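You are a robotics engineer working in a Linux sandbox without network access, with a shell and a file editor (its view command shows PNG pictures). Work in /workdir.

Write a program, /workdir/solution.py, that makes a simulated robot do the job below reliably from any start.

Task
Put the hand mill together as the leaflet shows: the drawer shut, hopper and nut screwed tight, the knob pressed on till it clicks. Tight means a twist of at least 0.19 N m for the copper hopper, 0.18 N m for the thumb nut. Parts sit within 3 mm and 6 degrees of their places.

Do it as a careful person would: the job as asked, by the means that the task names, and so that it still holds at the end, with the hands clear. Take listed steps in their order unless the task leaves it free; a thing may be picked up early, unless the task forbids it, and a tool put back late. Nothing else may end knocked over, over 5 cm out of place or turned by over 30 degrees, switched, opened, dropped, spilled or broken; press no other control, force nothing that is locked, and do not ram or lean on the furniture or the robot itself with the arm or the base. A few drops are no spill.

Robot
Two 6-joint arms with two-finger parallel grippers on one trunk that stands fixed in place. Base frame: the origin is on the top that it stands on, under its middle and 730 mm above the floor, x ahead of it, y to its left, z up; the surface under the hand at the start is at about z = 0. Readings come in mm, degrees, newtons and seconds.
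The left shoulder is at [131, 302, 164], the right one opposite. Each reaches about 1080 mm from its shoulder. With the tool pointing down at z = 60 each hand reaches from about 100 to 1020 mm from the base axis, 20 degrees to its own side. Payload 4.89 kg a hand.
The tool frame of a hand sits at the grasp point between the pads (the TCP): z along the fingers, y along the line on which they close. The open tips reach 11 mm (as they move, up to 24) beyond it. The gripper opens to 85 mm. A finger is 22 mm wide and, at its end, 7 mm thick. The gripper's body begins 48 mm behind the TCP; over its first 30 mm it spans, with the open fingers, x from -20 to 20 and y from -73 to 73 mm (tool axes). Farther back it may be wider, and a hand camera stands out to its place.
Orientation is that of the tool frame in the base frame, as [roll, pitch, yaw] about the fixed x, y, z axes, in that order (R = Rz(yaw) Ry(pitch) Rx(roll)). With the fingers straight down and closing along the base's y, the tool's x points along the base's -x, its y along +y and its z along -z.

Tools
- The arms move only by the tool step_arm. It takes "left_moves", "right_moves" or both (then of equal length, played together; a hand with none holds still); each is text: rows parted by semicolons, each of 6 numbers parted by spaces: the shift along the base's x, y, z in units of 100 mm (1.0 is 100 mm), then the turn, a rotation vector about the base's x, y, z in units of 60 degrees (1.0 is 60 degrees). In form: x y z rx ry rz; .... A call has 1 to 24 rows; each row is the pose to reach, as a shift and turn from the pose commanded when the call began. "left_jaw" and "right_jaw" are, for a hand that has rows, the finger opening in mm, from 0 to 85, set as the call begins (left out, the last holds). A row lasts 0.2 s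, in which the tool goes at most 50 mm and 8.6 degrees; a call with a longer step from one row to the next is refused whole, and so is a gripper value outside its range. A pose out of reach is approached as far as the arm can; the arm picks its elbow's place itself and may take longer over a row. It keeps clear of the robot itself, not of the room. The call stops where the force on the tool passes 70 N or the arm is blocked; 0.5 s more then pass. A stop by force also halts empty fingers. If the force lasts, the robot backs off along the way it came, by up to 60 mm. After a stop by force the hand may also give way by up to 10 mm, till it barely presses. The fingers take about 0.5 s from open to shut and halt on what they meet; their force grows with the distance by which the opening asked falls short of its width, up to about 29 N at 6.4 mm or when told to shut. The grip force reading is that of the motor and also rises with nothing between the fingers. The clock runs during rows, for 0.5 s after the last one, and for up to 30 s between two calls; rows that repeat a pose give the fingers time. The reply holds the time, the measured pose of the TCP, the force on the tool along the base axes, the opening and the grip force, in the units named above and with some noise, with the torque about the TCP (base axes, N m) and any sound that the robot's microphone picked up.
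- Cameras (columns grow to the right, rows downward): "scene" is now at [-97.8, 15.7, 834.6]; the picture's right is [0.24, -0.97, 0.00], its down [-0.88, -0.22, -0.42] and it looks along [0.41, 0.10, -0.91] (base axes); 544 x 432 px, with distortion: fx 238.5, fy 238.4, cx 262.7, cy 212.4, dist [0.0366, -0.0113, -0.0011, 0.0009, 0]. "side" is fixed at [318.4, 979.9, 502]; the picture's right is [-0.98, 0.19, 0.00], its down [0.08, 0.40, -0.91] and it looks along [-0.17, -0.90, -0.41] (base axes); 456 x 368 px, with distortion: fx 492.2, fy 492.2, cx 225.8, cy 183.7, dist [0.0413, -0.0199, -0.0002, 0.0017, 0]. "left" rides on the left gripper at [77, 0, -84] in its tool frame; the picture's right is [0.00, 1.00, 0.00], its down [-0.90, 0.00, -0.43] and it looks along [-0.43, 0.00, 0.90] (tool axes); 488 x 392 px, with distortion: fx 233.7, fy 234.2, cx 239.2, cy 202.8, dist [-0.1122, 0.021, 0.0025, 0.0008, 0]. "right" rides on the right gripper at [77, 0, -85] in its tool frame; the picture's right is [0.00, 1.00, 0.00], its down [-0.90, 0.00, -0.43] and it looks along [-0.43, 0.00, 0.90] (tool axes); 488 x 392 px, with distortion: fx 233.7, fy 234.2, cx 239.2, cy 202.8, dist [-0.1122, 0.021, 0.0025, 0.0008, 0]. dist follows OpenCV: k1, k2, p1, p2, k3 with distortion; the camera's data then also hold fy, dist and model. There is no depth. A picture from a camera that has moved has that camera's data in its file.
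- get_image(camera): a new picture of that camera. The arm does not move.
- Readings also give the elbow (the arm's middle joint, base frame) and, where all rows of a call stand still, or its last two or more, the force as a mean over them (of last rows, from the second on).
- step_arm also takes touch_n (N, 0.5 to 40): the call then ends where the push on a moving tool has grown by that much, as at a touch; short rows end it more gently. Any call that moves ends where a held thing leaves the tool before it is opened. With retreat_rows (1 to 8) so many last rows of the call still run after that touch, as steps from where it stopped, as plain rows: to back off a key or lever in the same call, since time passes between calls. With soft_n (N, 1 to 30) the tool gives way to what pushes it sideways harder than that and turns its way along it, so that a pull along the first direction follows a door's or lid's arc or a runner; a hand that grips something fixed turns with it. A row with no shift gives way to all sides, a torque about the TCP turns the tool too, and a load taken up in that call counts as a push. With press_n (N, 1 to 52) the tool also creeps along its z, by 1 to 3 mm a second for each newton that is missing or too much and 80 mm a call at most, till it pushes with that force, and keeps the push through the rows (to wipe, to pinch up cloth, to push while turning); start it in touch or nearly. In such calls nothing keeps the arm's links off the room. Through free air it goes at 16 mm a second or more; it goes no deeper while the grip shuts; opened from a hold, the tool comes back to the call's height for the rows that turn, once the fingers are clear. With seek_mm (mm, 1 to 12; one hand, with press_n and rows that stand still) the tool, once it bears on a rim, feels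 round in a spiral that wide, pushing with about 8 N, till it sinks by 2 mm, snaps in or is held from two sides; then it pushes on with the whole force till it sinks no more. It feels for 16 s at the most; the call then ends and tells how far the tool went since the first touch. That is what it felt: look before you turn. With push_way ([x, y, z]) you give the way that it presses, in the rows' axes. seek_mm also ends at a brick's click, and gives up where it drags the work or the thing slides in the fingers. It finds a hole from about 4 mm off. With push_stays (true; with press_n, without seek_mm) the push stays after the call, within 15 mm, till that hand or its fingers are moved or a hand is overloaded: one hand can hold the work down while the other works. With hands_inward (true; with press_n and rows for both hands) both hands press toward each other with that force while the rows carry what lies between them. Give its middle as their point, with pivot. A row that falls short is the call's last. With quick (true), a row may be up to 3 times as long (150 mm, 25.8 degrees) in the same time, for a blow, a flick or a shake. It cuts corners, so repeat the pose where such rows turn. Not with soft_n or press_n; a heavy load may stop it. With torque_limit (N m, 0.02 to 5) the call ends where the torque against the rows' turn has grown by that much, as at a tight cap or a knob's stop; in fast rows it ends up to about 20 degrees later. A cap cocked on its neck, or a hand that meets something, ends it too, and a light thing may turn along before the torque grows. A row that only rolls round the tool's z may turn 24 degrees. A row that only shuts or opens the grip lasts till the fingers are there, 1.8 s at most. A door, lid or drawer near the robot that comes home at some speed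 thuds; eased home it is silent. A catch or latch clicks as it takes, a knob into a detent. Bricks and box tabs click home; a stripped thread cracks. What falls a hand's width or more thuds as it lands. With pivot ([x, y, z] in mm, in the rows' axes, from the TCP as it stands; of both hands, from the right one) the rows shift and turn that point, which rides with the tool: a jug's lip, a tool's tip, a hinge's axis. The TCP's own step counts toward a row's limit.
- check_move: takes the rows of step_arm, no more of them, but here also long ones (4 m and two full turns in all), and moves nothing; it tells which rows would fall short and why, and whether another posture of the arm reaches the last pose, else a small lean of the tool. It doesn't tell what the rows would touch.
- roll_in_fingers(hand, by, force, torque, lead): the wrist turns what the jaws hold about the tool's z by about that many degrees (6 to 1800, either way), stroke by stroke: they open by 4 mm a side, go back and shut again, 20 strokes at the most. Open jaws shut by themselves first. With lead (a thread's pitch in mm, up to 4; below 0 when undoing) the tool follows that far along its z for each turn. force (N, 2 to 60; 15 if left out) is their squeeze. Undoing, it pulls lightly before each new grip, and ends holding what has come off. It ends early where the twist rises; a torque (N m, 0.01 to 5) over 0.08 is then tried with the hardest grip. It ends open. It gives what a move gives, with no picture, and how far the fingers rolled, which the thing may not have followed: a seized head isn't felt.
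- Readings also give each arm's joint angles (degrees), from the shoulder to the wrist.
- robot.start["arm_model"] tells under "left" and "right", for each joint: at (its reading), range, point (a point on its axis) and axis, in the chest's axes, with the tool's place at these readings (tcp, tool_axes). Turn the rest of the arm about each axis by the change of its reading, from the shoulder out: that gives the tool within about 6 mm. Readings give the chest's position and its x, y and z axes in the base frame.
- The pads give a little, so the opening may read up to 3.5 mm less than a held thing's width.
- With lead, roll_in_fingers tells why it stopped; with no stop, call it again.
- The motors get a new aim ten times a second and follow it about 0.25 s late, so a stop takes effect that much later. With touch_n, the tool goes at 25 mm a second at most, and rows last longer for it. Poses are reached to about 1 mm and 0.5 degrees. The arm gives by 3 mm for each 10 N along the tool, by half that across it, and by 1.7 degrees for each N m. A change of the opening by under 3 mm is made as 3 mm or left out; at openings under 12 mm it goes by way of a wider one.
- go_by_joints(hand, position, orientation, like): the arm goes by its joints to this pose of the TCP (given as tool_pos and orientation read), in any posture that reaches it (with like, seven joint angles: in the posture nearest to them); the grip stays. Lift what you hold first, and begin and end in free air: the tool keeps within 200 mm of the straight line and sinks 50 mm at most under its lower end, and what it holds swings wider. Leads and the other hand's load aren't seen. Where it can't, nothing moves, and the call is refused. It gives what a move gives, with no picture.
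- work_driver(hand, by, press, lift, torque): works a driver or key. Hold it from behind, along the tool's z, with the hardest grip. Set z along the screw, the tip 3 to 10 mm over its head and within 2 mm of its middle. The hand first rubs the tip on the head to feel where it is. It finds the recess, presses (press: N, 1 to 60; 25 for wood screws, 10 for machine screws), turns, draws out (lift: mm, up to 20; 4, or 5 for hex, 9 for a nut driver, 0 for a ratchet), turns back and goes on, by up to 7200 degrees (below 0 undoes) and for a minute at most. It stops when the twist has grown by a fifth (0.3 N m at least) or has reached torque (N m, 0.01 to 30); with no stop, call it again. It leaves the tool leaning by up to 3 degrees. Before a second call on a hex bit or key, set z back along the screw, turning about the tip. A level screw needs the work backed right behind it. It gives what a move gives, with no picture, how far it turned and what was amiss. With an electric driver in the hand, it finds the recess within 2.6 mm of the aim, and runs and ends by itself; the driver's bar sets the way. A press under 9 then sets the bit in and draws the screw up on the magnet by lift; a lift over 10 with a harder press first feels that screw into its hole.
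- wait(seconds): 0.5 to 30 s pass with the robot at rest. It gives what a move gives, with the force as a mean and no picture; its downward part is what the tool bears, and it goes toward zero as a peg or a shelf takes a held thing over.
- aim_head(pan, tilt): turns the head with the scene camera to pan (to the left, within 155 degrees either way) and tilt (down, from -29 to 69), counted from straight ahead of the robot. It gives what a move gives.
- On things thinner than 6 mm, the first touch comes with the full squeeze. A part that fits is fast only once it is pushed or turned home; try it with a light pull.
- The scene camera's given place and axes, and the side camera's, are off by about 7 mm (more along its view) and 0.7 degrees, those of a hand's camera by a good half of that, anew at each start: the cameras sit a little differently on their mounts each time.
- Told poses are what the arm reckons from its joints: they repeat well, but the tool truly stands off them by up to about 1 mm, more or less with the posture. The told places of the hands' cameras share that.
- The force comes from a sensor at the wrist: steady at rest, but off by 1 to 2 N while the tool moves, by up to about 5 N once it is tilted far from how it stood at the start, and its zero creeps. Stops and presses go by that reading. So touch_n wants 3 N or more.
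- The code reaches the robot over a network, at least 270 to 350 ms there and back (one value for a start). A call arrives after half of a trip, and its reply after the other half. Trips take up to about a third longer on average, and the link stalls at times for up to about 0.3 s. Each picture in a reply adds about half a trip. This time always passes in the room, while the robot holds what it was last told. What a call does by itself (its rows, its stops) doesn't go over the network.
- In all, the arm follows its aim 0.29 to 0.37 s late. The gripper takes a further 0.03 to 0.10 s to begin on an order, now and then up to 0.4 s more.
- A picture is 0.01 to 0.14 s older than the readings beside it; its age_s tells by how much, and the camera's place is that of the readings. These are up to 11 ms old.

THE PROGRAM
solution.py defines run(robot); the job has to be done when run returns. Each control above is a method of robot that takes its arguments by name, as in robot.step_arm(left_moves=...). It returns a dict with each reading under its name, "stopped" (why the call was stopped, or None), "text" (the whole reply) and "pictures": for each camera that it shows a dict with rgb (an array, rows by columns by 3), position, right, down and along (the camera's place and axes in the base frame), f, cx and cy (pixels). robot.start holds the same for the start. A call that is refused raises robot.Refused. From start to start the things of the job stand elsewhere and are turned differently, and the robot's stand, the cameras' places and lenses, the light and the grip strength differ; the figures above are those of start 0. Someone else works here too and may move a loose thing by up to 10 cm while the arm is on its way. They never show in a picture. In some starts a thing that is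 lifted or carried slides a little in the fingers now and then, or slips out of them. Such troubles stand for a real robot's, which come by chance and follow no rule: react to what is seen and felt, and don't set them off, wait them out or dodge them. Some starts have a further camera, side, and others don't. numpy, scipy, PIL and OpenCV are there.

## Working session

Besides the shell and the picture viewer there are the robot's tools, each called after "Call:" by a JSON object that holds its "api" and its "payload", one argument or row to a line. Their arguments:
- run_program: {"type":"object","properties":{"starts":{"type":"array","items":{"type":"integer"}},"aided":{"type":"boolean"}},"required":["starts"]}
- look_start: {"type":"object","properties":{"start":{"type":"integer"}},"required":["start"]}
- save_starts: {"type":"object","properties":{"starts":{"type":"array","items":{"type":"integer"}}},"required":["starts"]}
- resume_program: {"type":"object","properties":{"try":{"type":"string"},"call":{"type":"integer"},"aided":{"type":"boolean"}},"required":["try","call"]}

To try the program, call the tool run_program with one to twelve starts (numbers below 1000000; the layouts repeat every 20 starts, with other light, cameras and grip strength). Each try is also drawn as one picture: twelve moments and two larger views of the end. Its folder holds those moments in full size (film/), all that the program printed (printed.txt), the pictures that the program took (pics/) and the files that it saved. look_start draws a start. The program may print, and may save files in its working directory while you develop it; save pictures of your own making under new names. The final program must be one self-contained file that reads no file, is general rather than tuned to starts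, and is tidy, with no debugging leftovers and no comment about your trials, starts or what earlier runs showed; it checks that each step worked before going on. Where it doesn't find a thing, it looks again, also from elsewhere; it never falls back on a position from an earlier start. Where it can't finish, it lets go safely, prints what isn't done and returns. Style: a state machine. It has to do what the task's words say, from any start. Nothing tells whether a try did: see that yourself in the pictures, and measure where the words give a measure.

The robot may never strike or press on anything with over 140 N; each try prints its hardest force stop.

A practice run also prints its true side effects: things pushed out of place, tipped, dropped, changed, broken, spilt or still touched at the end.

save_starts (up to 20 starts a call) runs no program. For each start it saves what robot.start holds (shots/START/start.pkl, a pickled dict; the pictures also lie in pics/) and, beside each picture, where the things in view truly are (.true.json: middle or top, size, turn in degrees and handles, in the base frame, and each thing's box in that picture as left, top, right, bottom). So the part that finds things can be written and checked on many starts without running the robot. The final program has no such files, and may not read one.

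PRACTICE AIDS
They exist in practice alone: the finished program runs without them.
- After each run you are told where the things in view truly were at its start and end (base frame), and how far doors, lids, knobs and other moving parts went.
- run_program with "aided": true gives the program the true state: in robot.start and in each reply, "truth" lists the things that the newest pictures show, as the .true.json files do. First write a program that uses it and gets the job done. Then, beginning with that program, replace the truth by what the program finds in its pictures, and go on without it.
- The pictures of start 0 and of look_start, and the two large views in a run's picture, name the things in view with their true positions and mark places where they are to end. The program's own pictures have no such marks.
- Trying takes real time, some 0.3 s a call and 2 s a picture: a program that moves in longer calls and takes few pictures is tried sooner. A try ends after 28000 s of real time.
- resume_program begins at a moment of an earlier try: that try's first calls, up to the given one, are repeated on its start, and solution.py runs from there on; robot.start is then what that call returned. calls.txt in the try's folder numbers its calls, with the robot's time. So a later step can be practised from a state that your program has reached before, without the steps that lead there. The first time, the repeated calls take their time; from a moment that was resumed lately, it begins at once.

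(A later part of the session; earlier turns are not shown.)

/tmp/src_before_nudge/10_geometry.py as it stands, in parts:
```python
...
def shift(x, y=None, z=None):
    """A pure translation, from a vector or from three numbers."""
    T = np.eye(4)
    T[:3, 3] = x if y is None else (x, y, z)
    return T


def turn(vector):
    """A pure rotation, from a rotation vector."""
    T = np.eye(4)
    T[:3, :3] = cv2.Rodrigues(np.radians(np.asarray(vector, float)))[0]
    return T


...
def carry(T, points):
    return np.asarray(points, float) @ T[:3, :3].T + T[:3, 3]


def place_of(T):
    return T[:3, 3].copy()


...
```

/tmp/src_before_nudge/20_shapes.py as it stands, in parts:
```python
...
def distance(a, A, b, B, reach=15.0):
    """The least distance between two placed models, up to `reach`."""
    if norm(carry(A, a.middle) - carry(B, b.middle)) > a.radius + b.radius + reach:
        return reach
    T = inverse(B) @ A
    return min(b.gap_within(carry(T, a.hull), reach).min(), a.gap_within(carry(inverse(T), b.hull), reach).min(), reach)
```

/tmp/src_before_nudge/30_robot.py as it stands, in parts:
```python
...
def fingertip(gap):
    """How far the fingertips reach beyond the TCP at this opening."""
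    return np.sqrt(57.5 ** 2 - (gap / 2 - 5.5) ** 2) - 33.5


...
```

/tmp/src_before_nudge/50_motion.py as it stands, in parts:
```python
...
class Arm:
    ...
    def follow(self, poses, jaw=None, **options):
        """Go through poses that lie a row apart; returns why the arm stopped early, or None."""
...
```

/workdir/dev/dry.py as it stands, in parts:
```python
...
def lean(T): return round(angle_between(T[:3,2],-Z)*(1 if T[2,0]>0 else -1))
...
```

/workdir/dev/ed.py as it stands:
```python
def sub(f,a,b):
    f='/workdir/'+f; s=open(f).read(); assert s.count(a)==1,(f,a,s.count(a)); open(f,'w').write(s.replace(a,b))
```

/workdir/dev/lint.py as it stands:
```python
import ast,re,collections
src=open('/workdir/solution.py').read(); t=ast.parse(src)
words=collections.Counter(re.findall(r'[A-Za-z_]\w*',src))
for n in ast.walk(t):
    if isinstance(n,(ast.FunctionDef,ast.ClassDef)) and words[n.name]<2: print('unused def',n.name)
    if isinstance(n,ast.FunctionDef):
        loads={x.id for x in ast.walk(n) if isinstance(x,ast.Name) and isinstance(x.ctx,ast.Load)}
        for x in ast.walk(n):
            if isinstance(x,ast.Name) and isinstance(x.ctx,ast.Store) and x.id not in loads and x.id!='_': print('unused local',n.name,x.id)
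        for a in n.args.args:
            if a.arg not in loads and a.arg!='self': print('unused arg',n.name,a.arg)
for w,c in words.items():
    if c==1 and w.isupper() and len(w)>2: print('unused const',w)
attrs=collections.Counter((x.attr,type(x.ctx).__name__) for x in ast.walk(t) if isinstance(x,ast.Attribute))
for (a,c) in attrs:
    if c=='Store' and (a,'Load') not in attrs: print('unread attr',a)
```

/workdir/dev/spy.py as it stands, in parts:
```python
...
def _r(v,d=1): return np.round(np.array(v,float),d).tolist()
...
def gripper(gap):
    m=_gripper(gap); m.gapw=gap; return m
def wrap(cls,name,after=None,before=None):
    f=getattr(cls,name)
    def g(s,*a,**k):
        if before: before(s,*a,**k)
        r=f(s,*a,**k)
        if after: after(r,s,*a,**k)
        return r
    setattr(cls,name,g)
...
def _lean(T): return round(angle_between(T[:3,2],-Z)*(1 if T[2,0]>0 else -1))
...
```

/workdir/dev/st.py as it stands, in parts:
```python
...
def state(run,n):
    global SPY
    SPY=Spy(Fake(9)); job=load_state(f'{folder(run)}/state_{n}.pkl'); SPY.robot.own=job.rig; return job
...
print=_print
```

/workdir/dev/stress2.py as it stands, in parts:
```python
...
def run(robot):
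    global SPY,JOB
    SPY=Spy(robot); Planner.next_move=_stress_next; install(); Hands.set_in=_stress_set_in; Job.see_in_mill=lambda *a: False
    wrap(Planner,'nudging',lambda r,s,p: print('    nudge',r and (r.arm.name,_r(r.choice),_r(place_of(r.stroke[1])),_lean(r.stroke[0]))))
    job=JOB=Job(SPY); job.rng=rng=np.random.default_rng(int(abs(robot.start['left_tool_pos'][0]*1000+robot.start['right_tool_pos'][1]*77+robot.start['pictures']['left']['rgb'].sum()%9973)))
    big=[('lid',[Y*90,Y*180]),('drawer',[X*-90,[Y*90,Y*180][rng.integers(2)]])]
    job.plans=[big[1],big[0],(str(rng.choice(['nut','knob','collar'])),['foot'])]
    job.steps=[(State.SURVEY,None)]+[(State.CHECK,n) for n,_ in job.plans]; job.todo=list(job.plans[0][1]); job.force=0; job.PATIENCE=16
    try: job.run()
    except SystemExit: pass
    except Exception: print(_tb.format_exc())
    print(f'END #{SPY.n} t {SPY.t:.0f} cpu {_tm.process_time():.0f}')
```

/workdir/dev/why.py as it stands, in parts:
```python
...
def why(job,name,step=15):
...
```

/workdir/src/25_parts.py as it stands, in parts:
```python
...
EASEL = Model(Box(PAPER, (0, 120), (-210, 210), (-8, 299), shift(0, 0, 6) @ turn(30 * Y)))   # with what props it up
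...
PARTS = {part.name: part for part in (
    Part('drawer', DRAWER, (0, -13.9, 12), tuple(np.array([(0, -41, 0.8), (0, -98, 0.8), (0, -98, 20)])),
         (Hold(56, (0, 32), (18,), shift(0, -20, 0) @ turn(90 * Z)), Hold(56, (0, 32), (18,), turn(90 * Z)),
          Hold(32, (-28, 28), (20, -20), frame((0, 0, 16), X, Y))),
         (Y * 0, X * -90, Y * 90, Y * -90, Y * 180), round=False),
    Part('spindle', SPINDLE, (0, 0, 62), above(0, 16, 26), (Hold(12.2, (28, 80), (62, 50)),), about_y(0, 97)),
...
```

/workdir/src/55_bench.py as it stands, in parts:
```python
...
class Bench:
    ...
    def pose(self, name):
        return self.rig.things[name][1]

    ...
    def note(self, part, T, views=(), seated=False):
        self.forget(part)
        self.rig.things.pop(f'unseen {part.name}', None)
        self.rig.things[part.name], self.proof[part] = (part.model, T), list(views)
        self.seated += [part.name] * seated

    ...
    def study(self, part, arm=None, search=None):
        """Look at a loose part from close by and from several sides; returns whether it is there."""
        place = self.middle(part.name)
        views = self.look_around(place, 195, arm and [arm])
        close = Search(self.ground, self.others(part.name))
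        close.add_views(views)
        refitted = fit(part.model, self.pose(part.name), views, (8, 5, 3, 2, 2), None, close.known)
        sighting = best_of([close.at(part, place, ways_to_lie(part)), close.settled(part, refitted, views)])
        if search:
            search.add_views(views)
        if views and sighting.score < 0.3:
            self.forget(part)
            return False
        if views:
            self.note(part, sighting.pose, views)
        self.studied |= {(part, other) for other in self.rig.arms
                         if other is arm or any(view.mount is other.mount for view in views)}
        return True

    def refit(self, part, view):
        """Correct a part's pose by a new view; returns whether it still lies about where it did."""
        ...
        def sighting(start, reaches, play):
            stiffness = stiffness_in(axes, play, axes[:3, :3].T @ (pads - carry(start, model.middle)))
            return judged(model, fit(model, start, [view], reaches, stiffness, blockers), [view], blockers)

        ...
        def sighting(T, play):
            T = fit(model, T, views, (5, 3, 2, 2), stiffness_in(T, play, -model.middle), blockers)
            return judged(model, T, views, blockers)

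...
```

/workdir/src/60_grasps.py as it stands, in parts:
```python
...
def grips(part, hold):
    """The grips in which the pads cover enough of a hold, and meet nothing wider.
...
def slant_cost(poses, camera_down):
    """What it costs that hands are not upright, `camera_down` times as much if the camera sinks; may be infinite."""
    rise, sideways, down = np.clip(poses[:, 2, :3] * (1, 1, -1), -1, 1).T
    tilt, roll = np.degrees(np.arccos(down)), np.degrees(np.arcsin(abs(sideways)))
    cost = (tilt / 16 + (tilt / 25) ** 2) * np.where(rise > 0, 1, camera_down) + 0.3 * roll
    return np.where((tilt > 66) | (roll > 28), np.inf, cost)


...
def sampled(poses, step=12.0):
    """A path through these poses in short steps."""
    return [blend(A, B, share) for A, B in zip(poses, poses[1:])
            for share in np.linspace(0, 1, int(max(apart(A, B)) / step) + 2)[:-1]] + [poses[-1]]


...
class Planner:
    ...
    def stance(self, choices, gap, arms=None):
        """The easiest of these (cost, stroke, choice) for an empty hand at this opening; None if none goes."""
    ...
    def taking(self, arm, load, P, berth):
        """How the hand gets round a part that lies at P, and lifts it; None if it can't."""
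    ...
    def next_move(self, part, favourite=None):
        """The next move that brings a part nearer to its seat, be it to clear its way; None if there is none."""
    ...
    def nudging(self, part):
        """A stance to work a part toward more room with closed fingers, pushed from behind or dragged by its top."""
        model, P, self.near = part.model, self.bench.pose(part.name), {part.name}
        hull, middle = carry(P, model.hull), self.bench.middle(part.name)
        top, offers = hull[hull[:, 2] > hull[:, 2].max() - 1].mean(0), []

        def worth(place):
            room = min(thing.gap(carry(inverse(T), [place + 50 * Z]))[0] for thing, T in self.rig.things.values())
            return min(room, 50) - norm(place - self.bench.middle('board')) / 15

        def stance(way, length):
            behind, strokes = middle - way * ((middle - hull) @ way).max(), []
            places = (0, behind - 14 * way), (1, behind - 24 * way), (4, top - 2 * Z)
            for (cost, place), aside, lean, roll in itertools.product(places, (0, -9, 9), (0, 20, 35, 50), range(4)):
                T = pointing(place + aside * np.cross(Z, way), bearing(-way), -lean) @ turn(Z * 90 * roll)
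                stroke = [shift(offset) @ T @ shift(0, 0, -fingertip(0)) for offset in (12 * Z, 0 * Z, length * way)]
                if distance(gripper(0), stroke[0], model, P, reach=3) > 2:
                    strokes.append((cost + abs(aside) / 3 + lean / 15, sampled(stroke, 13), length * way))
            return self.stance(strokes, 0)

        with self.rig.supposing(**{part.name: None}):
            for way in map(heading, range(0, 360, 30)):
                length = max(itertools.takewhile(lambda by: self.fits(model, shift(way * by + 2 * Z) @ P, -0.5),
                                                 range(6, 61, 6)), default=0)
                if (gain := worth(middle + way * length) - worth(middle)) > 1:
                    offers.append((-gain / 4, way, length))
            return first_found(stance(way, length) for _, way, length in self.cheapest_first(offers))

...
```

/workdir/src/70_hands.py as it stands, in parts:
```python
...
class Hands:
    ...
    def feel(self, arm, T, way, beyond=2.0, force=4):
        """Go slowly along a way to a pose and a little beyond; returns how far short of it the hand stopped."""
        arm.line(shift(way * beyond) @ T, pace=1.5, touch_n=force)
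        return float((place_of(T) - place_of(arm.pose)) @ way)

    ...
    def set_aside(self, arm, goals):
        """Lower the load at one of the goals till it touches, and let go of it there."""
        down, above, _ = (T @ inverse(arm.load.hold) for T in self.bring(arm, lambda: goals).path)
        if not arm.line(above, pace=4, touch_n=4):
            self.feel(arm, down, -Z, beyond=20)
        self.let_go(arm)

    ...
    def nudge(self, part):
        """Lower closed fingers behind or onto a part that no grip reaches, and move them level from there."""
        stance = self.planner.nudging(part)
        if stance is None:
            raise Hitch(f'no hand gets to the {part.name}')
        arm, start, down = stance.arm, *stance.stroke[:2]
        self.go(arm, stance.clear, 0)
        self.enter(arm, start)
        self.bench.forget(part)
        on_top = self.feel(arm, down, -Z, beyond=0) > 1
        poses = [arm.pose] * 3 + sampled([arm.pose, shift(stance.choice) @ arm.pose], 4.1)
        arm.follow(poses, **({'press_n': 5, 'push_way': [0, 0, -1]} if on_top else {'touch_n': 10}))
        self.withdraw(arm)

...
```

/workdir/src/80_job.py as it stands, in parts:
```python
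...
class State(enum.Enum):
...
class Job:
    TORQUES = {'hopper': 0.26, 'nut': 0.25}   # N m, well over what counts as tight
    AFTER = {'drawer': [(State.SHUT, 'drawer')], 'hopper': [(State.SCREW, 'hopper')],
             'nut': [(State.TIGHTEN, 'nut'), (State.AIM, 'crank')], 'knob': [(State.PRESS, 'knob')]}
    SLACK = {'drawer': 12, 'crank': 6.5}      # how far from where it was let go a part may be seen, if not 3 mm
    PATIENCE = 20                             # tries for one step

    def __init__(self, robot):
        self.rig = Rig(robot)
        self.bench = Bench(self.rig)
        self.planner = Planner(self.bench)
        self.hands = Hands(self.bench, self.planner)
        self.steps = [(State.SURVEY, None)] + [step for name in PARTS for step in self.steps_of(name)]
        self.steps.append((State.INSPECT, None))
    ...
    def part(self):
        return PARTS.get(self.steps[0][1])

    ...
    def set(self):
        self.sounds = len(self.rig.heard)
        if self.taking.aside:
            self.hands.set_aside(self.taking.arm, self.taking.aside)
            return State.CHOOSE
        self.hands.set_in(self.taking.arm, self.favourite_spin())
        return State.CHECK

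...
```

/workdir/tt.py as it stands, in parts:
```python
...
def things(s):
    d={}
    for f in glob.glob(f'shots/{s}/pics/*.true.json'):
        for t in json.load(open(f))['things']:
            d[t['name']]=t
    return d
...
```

```bash
cd /workdir; ls runs/053_start12/pics | sed -n '100,140p' | tr '\n' ' '; cat dev/st.py; cat dev/drop.py
```

```text
1042_right.png 1044_right.json 1044_right.png 1047_left.json 1047_left.png 1049_left.json 1049_left.png 104_left.json 104_left.png 1051_left.json 1051_left.png 1053_left.json 1053_left.png 1055_left.json 1055_left.png 1057_left.json 1057_left.png 1059_left.json 1059_left.png 1062_right.json 1062_right.png 1065_right.json 1065_right.png 1067_right.json 1067_right.png 1069_right.json 1069_right.png 1072_right.json 1072_right.png 1075_right.json 1075_right.png 1077_right.json 1077_right.png 1080_right.json 1080_right.png 1082_right.json 1082_right.png 1084_right.json 1084_right.png 1087_right.json 1087_right.png # offline access to pickled states:  from st import *; job=state(run,n)
from fake import *
exec(compile(open('/workdir/dev/spy.py').read(),'spy','exec'))
def folder(run): return glob.glob(f"/workdir/runs/{run:03d}_*")[0] if isinstance(run,int) else "/workdir/runs/0"+run.replace("/","_start")
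def state(run,n):
    global SPY
    SPY=Spy(Fake(9)); job=load_state(f'{folder(run)}/state_{n}.pkl'); SPY.robot.own=job.rig; return job
def view(job,run,n): return load_view(job,folder(run),n)
print=_print
# a part dropped at random, rolled till it meets something: can the planner get it to its seat?
from dry import *
def trial(seed):
    rng=np.random.default_rng(seed); keys=list(SC); job=scene(keys[rng.integers(len(keys))]); rig,b,pl=job.rig,job.bench,job.planner
    names=list(PARTS); name=names[rng.integers(len(names))]; p=PARTS[name]
    for n in names[:names.index(name)]: b.note(PARTS[n],b.seat(PARTS[n],0 if n!='crank' or name!='nut' else 90),seated=True)
    b.forget(p); rest=p.rests[rng.integers(len(p.rests))] if rng.random()<.4 else p.rests[1]
    R=turn(Z*rng.uniform(0,360))@turn(rest)
    def at(xy):
        T=shift(xy[0],xy[1],0)@R@shift(-p.model.middle); T=shift(0,0,-carry(T,p.model.hull)[:,2].min())@T
        loc=carry(inverse(b.pose('board')),carry(T,p.model.middle))
        return shift(0,0,12*(abs(loc[0])<130 and abs(loc[1])<310))@T
    free=lambda T: all(distance(p.model,shift(0,0,1)@T,*o,reach=3)>0 for o in rig.things.values())
    while True:
        xy=place_of(b.pose('board'))[:2]+rng.normal(size=2)*(90,150)
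        if free(at(xy)) and 40<xy[0]<place_of(b.pose('board'))[0]+200 and abs(xy[1])<520: break
    way=heading(rng.uniform(0,360))[:2]; z=None
    for k in range(int(rng.uniform(0,250))):
        T=at(xy+way)
        if not free(T) and T[2,3]>=at(xy)[2,3]-1 and free(at(xy)) or T[2,3]>at(xy)[2,3]+1: break
        if xy[0]<0 or abs(xy[1])>540: break
        xy=xy+way
    for k in range(60):
        if not free(at(xy)): xy=xy+way
    b.note(p,at(xy)); row=['%d %s rest %s at %s rel %s'%(seed,name,rest.round(),xy.round(),carry(inverse(b.pose('board')),b.middle(name))[:2].round())]
    fav=pl.direction_to_hold() if name=='crank' else None; t0=time.time()
    for k in range(9):
        tk=pl.next_move(p,fav)
        if tk is None:
            rig.leeway=min(rig.leeway+4,16); row.append('none')
            if rig.leeway>4:
                st=pl.nudging(p)
                if st: b.note(p,shift(st.choice)@b.pose(name)); row.append('NUDGE %s'%st.choice[:2].round())
            pl.vary(); continue
        q=tk.load.part; b.forget(q)
        goal,clear=pl.placing(tk.arm,tk.load,tk.aside or pl.seat_goals(q,fav))
        b.note(q,goal.path[0] if tk.aside else b.seat(q,goal.spin),seated=not tk.aside)
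        row.append('%s%s %s %d'%(q.name[:3],'(aside)' if tk.aside else '',tk.arm.name[0],lean(tk.pose)))
        if not tk.aside: break
    else: row.append('FAILED')
    print('|'.join(row),'t%.0f'%(time.time()-t0),flush=True)
if __name__=='__main__':
    for s in range(int(sys.argv[1]),int(sys.argv[2])): trial(s)
```

```bash
cd /workdir; ls runs/053_start12/pics | grep -E '^(25[0-9]|56[0-9]|57[0-9]|72[0-9])_.*png' | tr '\n' ' '; cat dev/mont.py | head -20
```

```text
252_right.png 254_right.png 256_right.png 561_right.png 564_right.png 567_right.png 569_right.png 573_right.png 575_right.png 577_right.png 720_right.png 723_right.png 726_right.png 728_right.png import sys,cv2,numpy as np,glob
# mont.py out cols scale [flip] files...
def mont(ims,cols):
    h=max(i.shape[0] for i in ims); w=max(i.shape[1] for i in ims)
    ims=[cv2.copyMakeBorder(i,0,h-i.shape[0],0,w-i.shape[1],cv2.BORDER_CONSTANT) for i in ims]
    while len(ims)%cols: ims.append(ims[0]*0)
    return np.vstack([np.hstack(ims[r:r+cols]) for r in range(0,len(ims),cols)])
if __name__=='__main__':
    out,cols,sc=sys.argv[1],int(sys.argv[2]),float(sys.argv[3]); fs=sys.argv[4:]
    flip=False;crop=None
    if fs[0]=='flip': flip=True; fs=fs[1:]
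    if fs[0].startswith('crop='): crop=[int(x) for x in fs[0][5:].split(',')]; fs=fs[1:]
    ims=[]
    for f in fs:
        i=cv2.imread(f)
        if crop: i=i[crop[1]:crop[3],crop[0]:crop[2]]
        if flip: i=i[::-1,::-1]
        i=cv2.resize(i,None,fx=sc,fy=sc,interpolation=cv2.INTER_CUBIC if sc>1 else cv2.INTER_AREA)
        cv2.putText(i,f.split('/')[-1][:-4],(3,14),0,0.5,(0,255,0),1)
        ims.append(i)
```

```bash
cd /workdir; P=runs/053_start12/pics; python3 dev/mont.py /tmp/m.png 3 2 crop=140,70,340,250 $P/252_right.png $P/254_right.png $P/256_right.png $P/573_right.png $P/575_right.png $P/577_right.png
```

```text
(no output)
```

View /tmp/m.png

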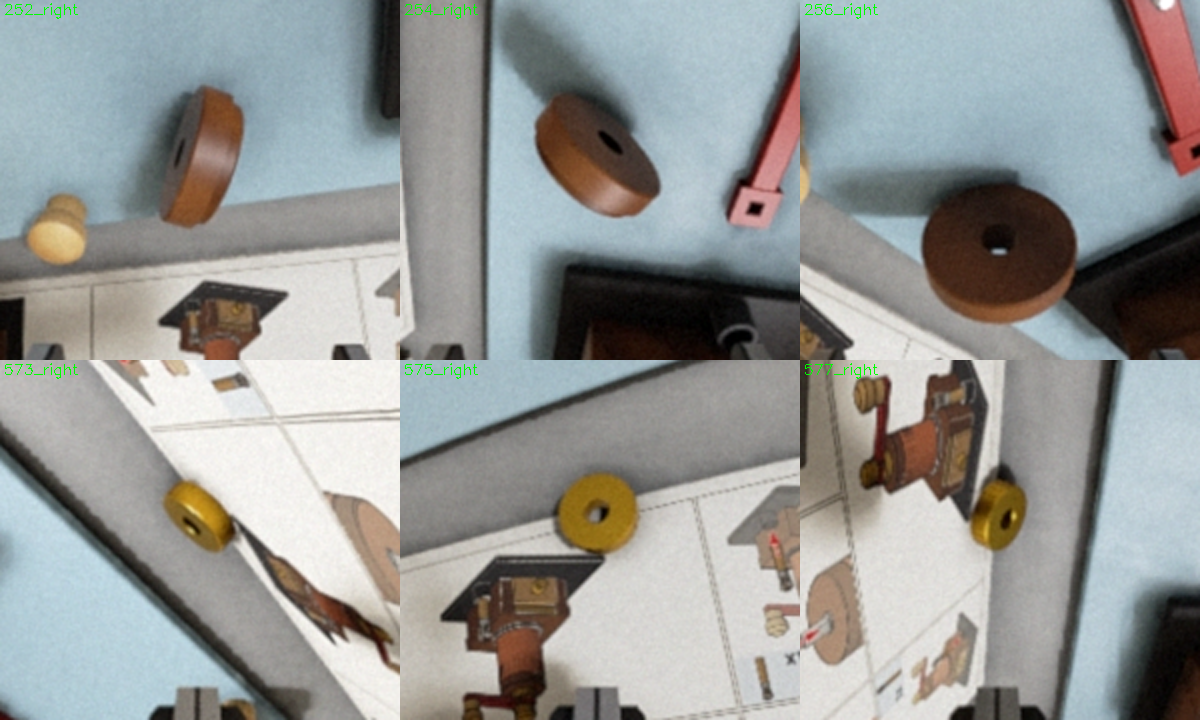

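```bash
cd /workdir/dev; export OMP_NUM_THREADS=1 OPENBLAS_NUM_THREADS=1; cat why.py; cat > t53.py <<'E'
from st import *
job=state('53/12',296); rig,b,pl=job.rig,job.bench,job.planner
p=PARTS['collar']; P=b.pose('collar'); print(P.round(2))
for k,(m,T) in rig.things.items(): print(k,place_of(T).round(1), round(distance(p.model,P,m,T,30),1))
pl.near={'collar'}
for g in grips(p,p.holds[0]):
    for spin in range(0,360,15):
        T=P@turn(Z*spin)@g.pose
        if slant_cost(T[None],1.0)[0]<12 and abs(T[2,1])<0.15:
            G=gripper(40)
            d={k:round(distance(G,T,m,TT,10),1) for k,(m,TT) in rig.things.items()}
            d={k:v for k,v in d.items() if v<6}
            low=carry(T,G.hull)[:,2].min()
            if min(d.values(),default=9)>0 and low>0: print(spin,_lean(T),round(g.cost,1),d,round(low,1))
E
python3 t53.py | head -70
```

```text
from dry import *
from st import *
import collections
def why(job,name,step=15):
    rig,b,pl=job.rig,job.bench,job.planner; part=PARTS[name]; P=b.pose(name); pl.near={name}
    print(name,place_of(P),'tilt %.0f'%angle_between(P[:3,2],Z))
    for arm in rig.arms:
        C=collections.Counter(); best=[]; L=arm.linkage
        for g in [g for h in part.holds for g in grips(part,h)][::3]:
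            for spin in range(0,360 if part.round else 1,step):
                T=P@turn(Z*spin)@g.pose
                if not np.isfinite(slant_cost(T[None],1)[0]): continue
                q=L.posture(T)
                if q is None: C['noik']+=1; continue
                H=gripper(round(g.width+14))
                if carry(T,H.hull)[:,2].min()<1.2: C['table']+=1; continue
                bad=[n for n in rig.things if not pl.fits(H,T,1.2,2.5,among=[n])]
                if bad: C['hand:'+bad[0]]+=1; continue
                O=rig.other(arm); room=rig.arm_room(arm,q,O.waiting,False)[0]
                if room<0:
                    B=L.balls(q)[0]; own=L.own_room(B)[0]; mu=L.mutual_room(B,O.linkage.balls(O.waiting)[0],False)[0]
                    C['own' if own<0 else 'mutual' if mu<0 else 'room']+=1; best.append((round(room),round(own),round(mu),lean(T))); continue
                t=pl.taking(arm,Load(part,inverse(g.pose),g.width),P@turn(Z*spin),2.5)
                C['ok' if t else 'wayout']+=1
        print(' ',arm.name,dict(C),sorted(best)[::-1][:4])
if __name__=='__main__':
    job=scene('start14'); job.bench.note(PARTS['drawer'],job.bench.seat(PARTS['drawer']),seated=True); why(job,'spindle')
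[[  -0.56    0.05   -0.83  475.96]
 [  -0.16   -0.99    0.05 -148.56]
 [  -0.81    0.16    0.56   13.15]
 [   0.      0.      0.      1.  ]]
pole [0. 0. 0.] 30
left foot [ 60.  419.9   0. ] 30
right foot [  60.  -420.1    0. ] 30
board [295.1 -23.6  -0. ] 30
stand [310.4 -24.   12. ] 30
leaflet -1 [ 467.7 -230.7   -0. ] -2.6
leaflet 1 [478.6 219.9  -0. ] 30
crank [ 290.6 -159.5   12. ] 30
hopper [417.1 120.   12. ] 30
brush [ 235.9 -292.2   12. ] 30
ring [253.8 232.8  12. ] 30
knob [ 410.4 -263.1   12. ] 30
nut [172.7 -88.2  12. ] 30
spindle [402.7 252.5  12. ] 30
drawer [218.1 138.6  12.6] 30
lid [ 214.9 -223.8   14.8] 30
collar [ 476.  -148.6   13.2] -0.0Traceback (most recent call last):
  File "/workdir/dev/t53.py", line 14, in <module>
    if min(d.values(),default=9)>0 and low>0: print(spin,_lean(T),round(g.cost,1),d,round(low,1))
                                                         ^^^^^
NameError: name '_lean' is not defined
```

```bash
cd /workdir/dev; export OMP_NUM_THREADS=1 OPENBLAS_NUM_THREADS=1; cat > t53.py <<'E'
from why import *
job=state('53/12',296); rig,b,pl=job.rig,job.bench,job.planner
p=PARTS['collar']; P=b.pose('collar')
why(job,'collar')
pl.near={'collar'}
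rows=[]
for g in grips(p,p.holds[0]):
    for spin in range(0,360,15):
        T=P@turn(Z*spin)@g.pose
        if np.isfinite(slant_cost(T[None],1.0)[0]):
            G=gripper(40)
            d={k:round(distance(G,T,m,TT,10),1) for k,(m,TT) in rig.things.items()}
            d={k:v for k,v in d.items() if v<6}
            low=carry(T,G.hull)[:,2].min()
            rows.append((min(list(d.values())+[low]),spin,lean(T),round(g.cost,1),d,round(low,1)))
for r in sorted(rows,key=lambda r:-r[0])[:15]: print(r)
E
python3 t53.py | head -70
```

```text
collar [ 475.96 -148.56   13.15] tilt 56
  left {'table': 247, 'noik': 42, 'hand:leaflet -1': 185, 'hand:board': 5, 'hand:stand': 2} []
  right {'table': 254, 'noik': 35, 'hand:leaflet -1': 187, 'hand:stand': 2, 'hand:board': 3} []
(np.float64(2.8), 0, 56, np.float64(8.1), {'board': np.float64(5.5), 'leaflet -1': np.float64(2.8), 'collar': np.float64(4.3)}, np.float64(3.2))
(np.float64(2.4), 345, 56, np.float64(8.1), {'leaflet -1': np.float64(2.4), 'collar': np.float64(4.3)}, np.float64(5.6))
(np.float64(0.9), 0, 46, np.float64(8.1), {'leaflet -1': np.float64(0.9), 'collar': np.float64(4.3)}, np.float64(4.4))
(np.float64(0.9), 180, -46, np.float64(8.1), {'board': np.float64(2.7), 'leaflet -1': np.float64(0.9), 'collar': np.float64(4.3)}, np.float64(4.4))
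(np.float64(0.6379850370501714), 330, 56, np.float64(8.1), {'board': np.float64(2.2), 'leaflet -1': np.float64(2.1), 'collar': np.float64(4.3)}, np.float64(0.6))
(np.float64(0.5), 345, 46, np.float64(8.1), {'leaflet -1': np.float64(0.5), 'collar': np.float64(4.3)}, np.float64(6.8))
(np.float64(0.5), 165, -46, np.float64(8.1), {'board': np.float64(2.9), 'leaflet -1': np.float64(0.5), 'collar': np.float64(4.3)}, np.float64(6.8))
(np.float64(0.2), 330, 47, np.float64(8.1), {'leaflet -1': np.float64(0.2), 'collar': np.float64(4.3)}, np.float64(1.8))
(np.float64(0.2), 345, 46, np.float64(7.0), {'leaflet -1': np.float64(0.2), 'collar': np.float64(4.3)}, np.float64(0.4))
(np.float64(0.1), 0, 36, np.float64(6.7), {'leaflet -1': np.float64(0.1), 'collar': np.float64(4.3)}, np.float64(0.2))
(np.float64(0.1), 180, -36, np.float64(6.7), {'leaflet -1': np.float64(0.1), 'collar': np.float64(4.3)}, np.float64(0.2))
(np.float64(-0.1), 0, 46, np.float64(6.1), {'leaflet -1': np.float64(-0.1), 'collar': np.float64(4.3)}, np.float64(0.2))
(np.float64(-0.10526769889838761), 15, 47, np.float64(8.1), {'leaflet -1': np.float64(1.1), 'collar': np.float64(4.3)}, np.float64(-0.1))
(np.float64(-0.10526769889839471), 195, -47, np.float64(8.1), {'board': np.float64(5.5), 'leaflet -1': np.float64(1.1), 'collar': np.float64(4.3)}, np.float64(-0.1))
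(np.float64(-0.2), 0, 56, np.float64(3.4), {'board': np.float64(5.0), 'leaflet -1': np.float64(-0.2), 'collar': np.float64(4.3)}, np.float64(1.5))
```

```bash
cd /workdir/dev; export OMP_NUM_THREADS=1 OPENBLAS_NUM_THREADS=1; cp -r ../src /tmp/src_ctx11; python3 - <<'E'
from ed import sub
sub('src/55_bench.py', """        if views:
            self.note(part, sighting.pose, views)
        self.studied |=""", """        if views:
            self.note(part, sighting.pose, views)
        for name, (model, T) in self.rig.things.items():
            if model is EASEL:   # a leaflet that the part seems to cut into stands farther back than was thought
                overlap = -distance(*self.rig.things[part.name], model, T, reach=0)
                self.rig.things[name] = model, T @ shift(1.2 * overlap, 0, 0)
        self.studied |=""")
sub('src/60_grasps.py', """            places = (0, behind - 14 * way), (1, behind - 24 * way), (4, top - 2 * Z)
""", """            places = (0, behind - 14 * way), (1, behind - 24 * way), (4, top)
""")
sub('src/60_grasps.py', """                    strokes.append((cost + abs(aside) / 3 + lean / 15, sampled(stroke, 13), length * way))
""", """                    strokes.append((cost + abs(aside) / 3 + lean / 15, sampled(stroke, 13), (length * way, place is top)))
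""")
sub('src/60_grasps.py', """        top, offers = hull[hull[:, 2] > hull[:, 2].max() - 1].mean(0), []
""", """        top, offers = hull[hull[:, 2] > hull[:, 2].max() - 1].mean(0) - 2 * Z, []
""")
sub('src/60_grasps.py', """                stroke = [shift(offset) @ T @ shift(0, 0, -fingertip(0)) for offset in (12 * Z, 0 * Z, length * way)]
                if distance(gripper(0), stroke[0], model, P, reach=3) > 2:
                    strokes.append((cost + abs(aside) / 3 + lean / 15, sampled(stroke, 13), (length * way, place is top)))
""", """                stroke = sampled([shift(by) @ T @ shift(0, 0, -fingertip(0)) for by in (12 * Z, 0 * Z, length * way)], 13)
                if distance(gripper(0), stroke[0], model, P, reach=3) > 2:
                    strokes.append((cost + abs(aside) / 3 + lean / 15, stroke, (length * way, place is top)))
""")
sub('src/60_grasps.py', """                stroke = sampled([shift(by) @ T @ shift(0, 0, -fingertip(0)) for by in (12 * Z, 0 * Z, length * way)], 13)
""", """                stroke = sampled([shift(by + T[:3, 2] * -fingertip(0)) @ T for by in (12 * Z, 0, length * way)], 13)
""")
sub('src/70_hands.py', """        arm, start, down = stance.arm, *stance.stroke[:2]
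""", """        arm, (start, down, *_), (by, drags) = stance.arm, stance.stroke, stance.choice
""")
sub('src/70_hands.py', """        on_top = self.feel(arm, down, -Z, beyond=0) > 1
        poses = [arm.pose] * 3 + sampled([arm.pose, shift(stance.choice) @ arm.pose], 4.1)
        arm.follow(poses, **({'press_n': 5, 'push_way': [0, 0, -1]} if on_top else {'touch_n': 10}))
""", """        drags |= self.feel(arm, down, -Z, beyond=0) > 1
        poses = [arm.pose] * 3 + sampled([arm.pose, shift(by) @ arm.pose], 4.1)
        arm.follow(poses, **({'press_n': 5, 'push_way': [0, 0, -1]} if drags else {'touch_n': 10}))
""")
sub('src/80_job.py', """            self.hands.set_aside(self.taking.arm, self.taking.aside)
            return State.CHOOSE
""", """            self.hands.set_aside(self.taking.arm, self.taking.aside)
            self.rig.leeway = 0
            return State.CHOOSE
""")
sub('src/80_job.py', "PATIENCE = 20 ", "PATIENCE = 24 ")
E
sed -i 's/_r(r.choice),/_r(r.choice[0]),r.choice[1],/' stress2.py; sed -i 's/shift(st.choice)@/shift(st.choice[0])@/; s/st.choice\[:2\]/st.choice[0][:2]/' drop.py
awk 'length>120{print FILENAME": "FNR}' ../src/*.py
cat > t53.py <<'E'
from why import *
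for n in (296,542):
  try: job=state('53/12',n)
  except Exception as e: print(n,e); continue
  rig,b,pl=job.rig,job.bench,job.planner
  p=PARTS['collar']
  for name,(model,T) in rig.things.items():
    if model is EASEL:
        o=-distance(*rig.things['collar'],model,T,reach=0); print(name,o); rig.things[name]=model,T@shift(1.2*o,0,0)
  rig.leeway=0; pl.whim=0
  t=pl.next_move(p); print(t and (t.arm.name,lean(t.pose),t.opening,bool(t.aside)))
  s=pl.nudging(p); print(s and s.choice)
E
python3 t53.py; grep -n "Y \* 90\|def lean" dry.py fake.py | head; ls ../runs/053_start12/state_* | tr '\n' ' '
```

```text
leaflet -1 2.6399497362839943
leaflet 1 0
('right', -46, 53.8, False)
(array([-30.  ,  51.96,   0.  ]), True)
leaflet -1 4.715526685730938
leaflet 1 0
('right', -30, 53.8, False)
(array([-30.  ,  51.96,   0.  ]), True)
dry.py:13:def lean(T): return round(angle_between(T[:3,2],-Z)*(1 if T[2,0]>0 else -1))
../runs/053_start12/state_0.pkl ../runs/053_start12/state_102.pkl ../runs/053_start12/state_1068.pkl ../runs/053_start12/state_121.pkl ../runs/053_start12/state_1226.pkl ../runs/053_start12/state_1308.pkl ../runs/053_start12/state_141.pkl ../runs/053_start12/state_154.pkl ../runs/053_start12/state_173.pkl ../runs/053_start12/state_187.pkl ../runs/053_start12/state_208.pkl ../runs/053_start12/state_215.pkl ../runs/053_start12/state_234.pkl ../runs/053_start12/state_245.pkl ../runs/053_start12/state_259.pkl ../runs/053_start12/state_267.pkl ../runs/053_start12/state_296.pkl ../runs/053_start12/state_326.pkl ../runs/053_start12/state_357.pkl ../runs/053_start12/state_387.pkl ../runs/053_start12/state_418.pkl ../runs/053_start12/state_44.pkl ../runs/053_start12/state_447.pkl ../runs/053_start12/state_481.pkl ../runs/053_start12/state_512.pkl ../runs/053_start12/state_542.pkl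 ../runs/053_start12/state_64.pkl ../runs/053_start12/state_715.pkl ../runs/053_start12/state_77.pkl ../runs/053_start12/state_866.pkl ../runs/053_start12/state_95.pkl 
```

```bash
cd /workdir; cat > /tmp/force.py <<'E'
_next=Planner.next_move; _F=[2]
def _forced(s,part,favourite=None):
    if _F[0]: _F[0]-=1; print('FORCED none'); return None
    return _next(s,part,favourite)
Planner.next_move=_forced
wrap(Planner,'nudging',lambda r,s,p: print('    nudge',r and (r.arm.name,_r(r.choice[0]),r.choice[1],_r(place_of(r.stroke[1])),_lean(r.stroke[0]))))
E
EXTRA=/tmp/force.py ./go 53/12 259 "any(a.load for a in job.rig.arms) or SPY.n>400"
```

```text
RESUME='/workdir/runs/053_start12/state_259.pkl'
```

Call:
{"api": "resume_program", "payload": {
  "try": "053_start12",
  "call": 259,
  "aided": true
}}

```text
start 12: the program ran to its end; ended at 747 s after 47 calls; force stops 0; side effects: mill collar is still touched; picture: runs/054_start12/film.png
truly, at the start (base frame, mm): hand mill stand middle [295.0, -25.0, 50.0], turned -90.0 degrees; spice drawer middle [247.0, 125.0, 30.0], turned -90.0 degrees; cone spindle middle [403.0, 253.0, 67.0], turned -126.0 degrees; grinding ring middle [254.0, 232.0, 24.0], turned -109.0 degrees; hopper lid middle [370.0, -174.0, 21.0], turned -90.0 degrees; setting collar middle [200.0, -150.0, 17.0], turned 116.0 degrees; mill crank middle [290.0, -198.0, 23.0], turned -90.0 degrees; mill brush middle [236.0, -293.0, 51.0], turned -90.0 degrees; copper hopper middle [417.0, 120.0, 42.0], turned 69.0 degrees; thumb nut middle [172.0, -89.0, 21.0], turned -55.0 degrees; crank knob middle [411.0, -263.0, 28.0], turned 35.0 degrees; lunch jar leaflet middle [577.0, 220.0, 133.0], turned -90.0 degrees; hand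 mill leaflet middle [565.0, -234.0, 133.0], turned -92.0 degrees; blue board middle [295.0, -25.0, 6.0], turned -90.0 degrees
truly, at the end (base frame, mm): hand mill stand middle [295.0, -25.0, 50.0], turned -90.0 degrees; spice drawer middle [215.0, 137.0, 30.0], turned -60.0 degrees; cone spindle middle [403.0, 253.0, 67.0], turned -126.0 degrees; grinding ring middle [254.0, 232.0, 24.0], turned -109.0 degrees; hopper lid middle [215.0, -224.0, 21.0], turned -34.0 degrees; setting collar middle [472.0, -148.0, 72.0], turned 88.0 degrees; mill crank middle [290.0, -198.0, 23.0], turned -90.0 degrees; mill brush middle [236.0, -293.0, 51.0], turned -90.0 degrees; copper hopper middle [417.0, 120.0, 42.0], turned 69.0 degrees; thumb nut middle [172.0, -89.0, 21.0], turned -55.0 degrees; crank knob middle [411.0, -263.0, 28.0], turned 35.0 degrees; hand mill leaflet middle [570.0, -235.0, 133.0], turned -93.0 degrees; blue board middle [295.0, -25.0, 6.0], turned -90.0 degrees; lunch jar leaflet middle [577.0, 220.0, 133.0], turned -90.0 degrees
Hitch: no hand can take the collar
END #306 t 746 cpu 10
```

```bash
cd /workdir; cut -c1-200 runs/054_start12/log.txt
```

```text
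[TAKE collar] #259 t 622 cpu 1
FORCED none
    plan None
    #267 note collar [471.4, -148.5, 16.8] err [0.4, 0.5, 0.8] tilt 58/57 sc 0.60 0.59 0.59
Hitch: no hand can take the collar
[RECOVER collar] #267 t 643 cpu 2
[TAKE collar] #267 t 643 cpu 2
FORCED none
    plan None
    #275 note collar [471.0, -148.5, 16.5] err [0.0, 0.5, 0.5] tilt 58/57 sc 0.54 0.54 0.54
[NUDGE collar] #275 t 666 cpu 3
    nudge ('right', [-30.0, 0.0, 0.0], True, [466.7, -149.6, 52.3], -20)
      #276 step_arm right {'right_jaw': 0.0} at [454.0, -144.8, 121.1] F [-0.7, 0.0, -0.3]: None | gap 0.0 grip 18.4
      #277 step_arm right {'right_jaw': 0.0} at [442.9, -149.4, 130.4] F [-0.7, 0.2, -0.1]: None | gap 0.0 grip 18.1
      #282 step_arm right {'touch_n': 4} at [466.3, -149.8, 53.3] F [-0.9, -0.1, 0.7]: stopped in row 9 (right hand): the force on the tool changed by as muc | 
    #282 feel short 1.0
[FIND collar] #284 t 692 cpu 4
    search {'collar': 0.23}
    #290 note collar [472.3, -148.2, 14.2] err [0.3, -0.2, -0.8] tilt 42/44 sc 0.11 0.04 0.06
    #297 note collar [471.8, -148.0, 14.7] err [-0.2, 0.0, -0.3] tilt 45/44 sc 0.61 0.60 0.60
[TAKE collar] #297 t 726 cpu 7
    plan ('collar', 'right', 'lean', -19, 'open', 53.8, '')
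    #299 refit collar True err [-0.3, -0.0, -0.4] tilt 45/44 sc 0.80
      #305 step_arm right {'right_jaw': 0.0} at [458.9, -145.5, 32.6] F [-1.4, 0.0, 0.2]: None | gap 31.3 grip 22.7
    #306 take True gap 31.3
[SET collar] #306 t 746 cpu 10
END #306 t 746 cpu 10
```

```bash
cd /workdir; python3 - <<'E'
import os
a=open('src/15_stuff.py').read().strip('\n'); b=open('src/20_shapes.py').read()
lines=b.split('\n'); head='\n'.join(lines[:3]); rest='\n'.join(lines[3:]).lstrip('\n')
open('src/20_shapes.py','w').write(head+'\n\n'+a+'\n\n\n'+rest); os.remove('src/15_stuff.py')
E
python3 dev/build.py; sed -n 100,130p solution.py; python3 -m pyflakes solution.py 2>/dev/null; python3 -c "import ast;ast.parse(open('/workdir/solution.py').read())"; wc -l solution.py; awk 'length>120{print FILENAME": "FNR}' solution.py; grep -n "open(\|pickle\|truth\|start[0-9]\|TODO\|debug" solution.py; cd dev; python3 lint.py; export OMP_NUM_THREADS=1 OPENBLAS_NUM_THREADS=1; timeout 400 python3 dry.py start37 | tail -15; cd ..; md5sum solution.py; cp solution.py /tmp/sol_v1.py
```

```text
    T[:3, 3] = A[:3, 3] + (B[:3, 3] - A[:3, 3]) * share
    return T


def apart(A, B, point=np.zeros(3)):
    """How far two poses of a thing differ: at one of its points, and in angle."""
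    return norm(carry(A, point) - carry(B, point)), norm(turn_vector(A @ inverse(B)))


# ======================================================================================
# Solids. Each gives its edges as seen from an eye, meets rays and tells distances.
# ======================================================================================

# Materials, as (warmth, lightness, hue).
# Warmth is (red - blue) / (red + blue); hue tells where green lies between them.
BRASS, COPPER, RED = (0.64, 0.5, 0.68), (0.57, 0.3, 0.32), (0.54, 0.3, 0.08)
WALNUT, BEECH, BRISTLE = (0.42, 0.3, 0.37), (0.38, 0.5, 0.53), (0.2, 0.12, 0.4)
BLACK, CERAMIC, STEEL = (0.0, 0.08, 0.5), (0.03, 0.8, 0.5), (0.02, 0.45, 0.5)
PAPER, BLUE, BACKDROP = (0.02, 0.85, 0.5), (-0.08, 0.55, 0.3), (0.02, 0.5, 0.5)
METALS = BRASS, COPPER, STEEL


class Solid:
    """Base of the primitives: `at` is its pose in the model, `stuff` its material."""

    def __init__(self, stuff, at):
        self.stuff = stuff
        self.at = np.eye(4) if at is None else at
        self.back = inverse(self.at)

    def moved(self, T):
2769 solution.py
unused arg limbs eye
unused arg limbs spacing
unused def check
unused def tighten
unused def inspect
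unused def recover
unused arg plan earlier
unused const TCP
unused const INTER_LINEAR
unused const BORDER_REPLICATE
{'drawer': [240, 538, 916], 'spindle': [632], 'ring': [751, 400], 'hopper': [759], 'lid': [784], 'collar': [400, 400], 'crank': [696, 590, 36, 1392], 'nut': [400, 400], 'knob': [400, 400], 'brush': [717]} t12
start37 lid(aside) r 0>0|cra(aside) r 0>0|dra l 0>0|[r]|spi r 0>0|rin l 20>20|hop l 0>0|[r]|lid l 0>0|col r 0>0|dir 60|cra l 10>10|nut r 0>0|[l]|[r]|kno r 0>0|[r]|bru r 30>30
8e29ae0d78d714b1ece32d7200f701b6  solution.py
```

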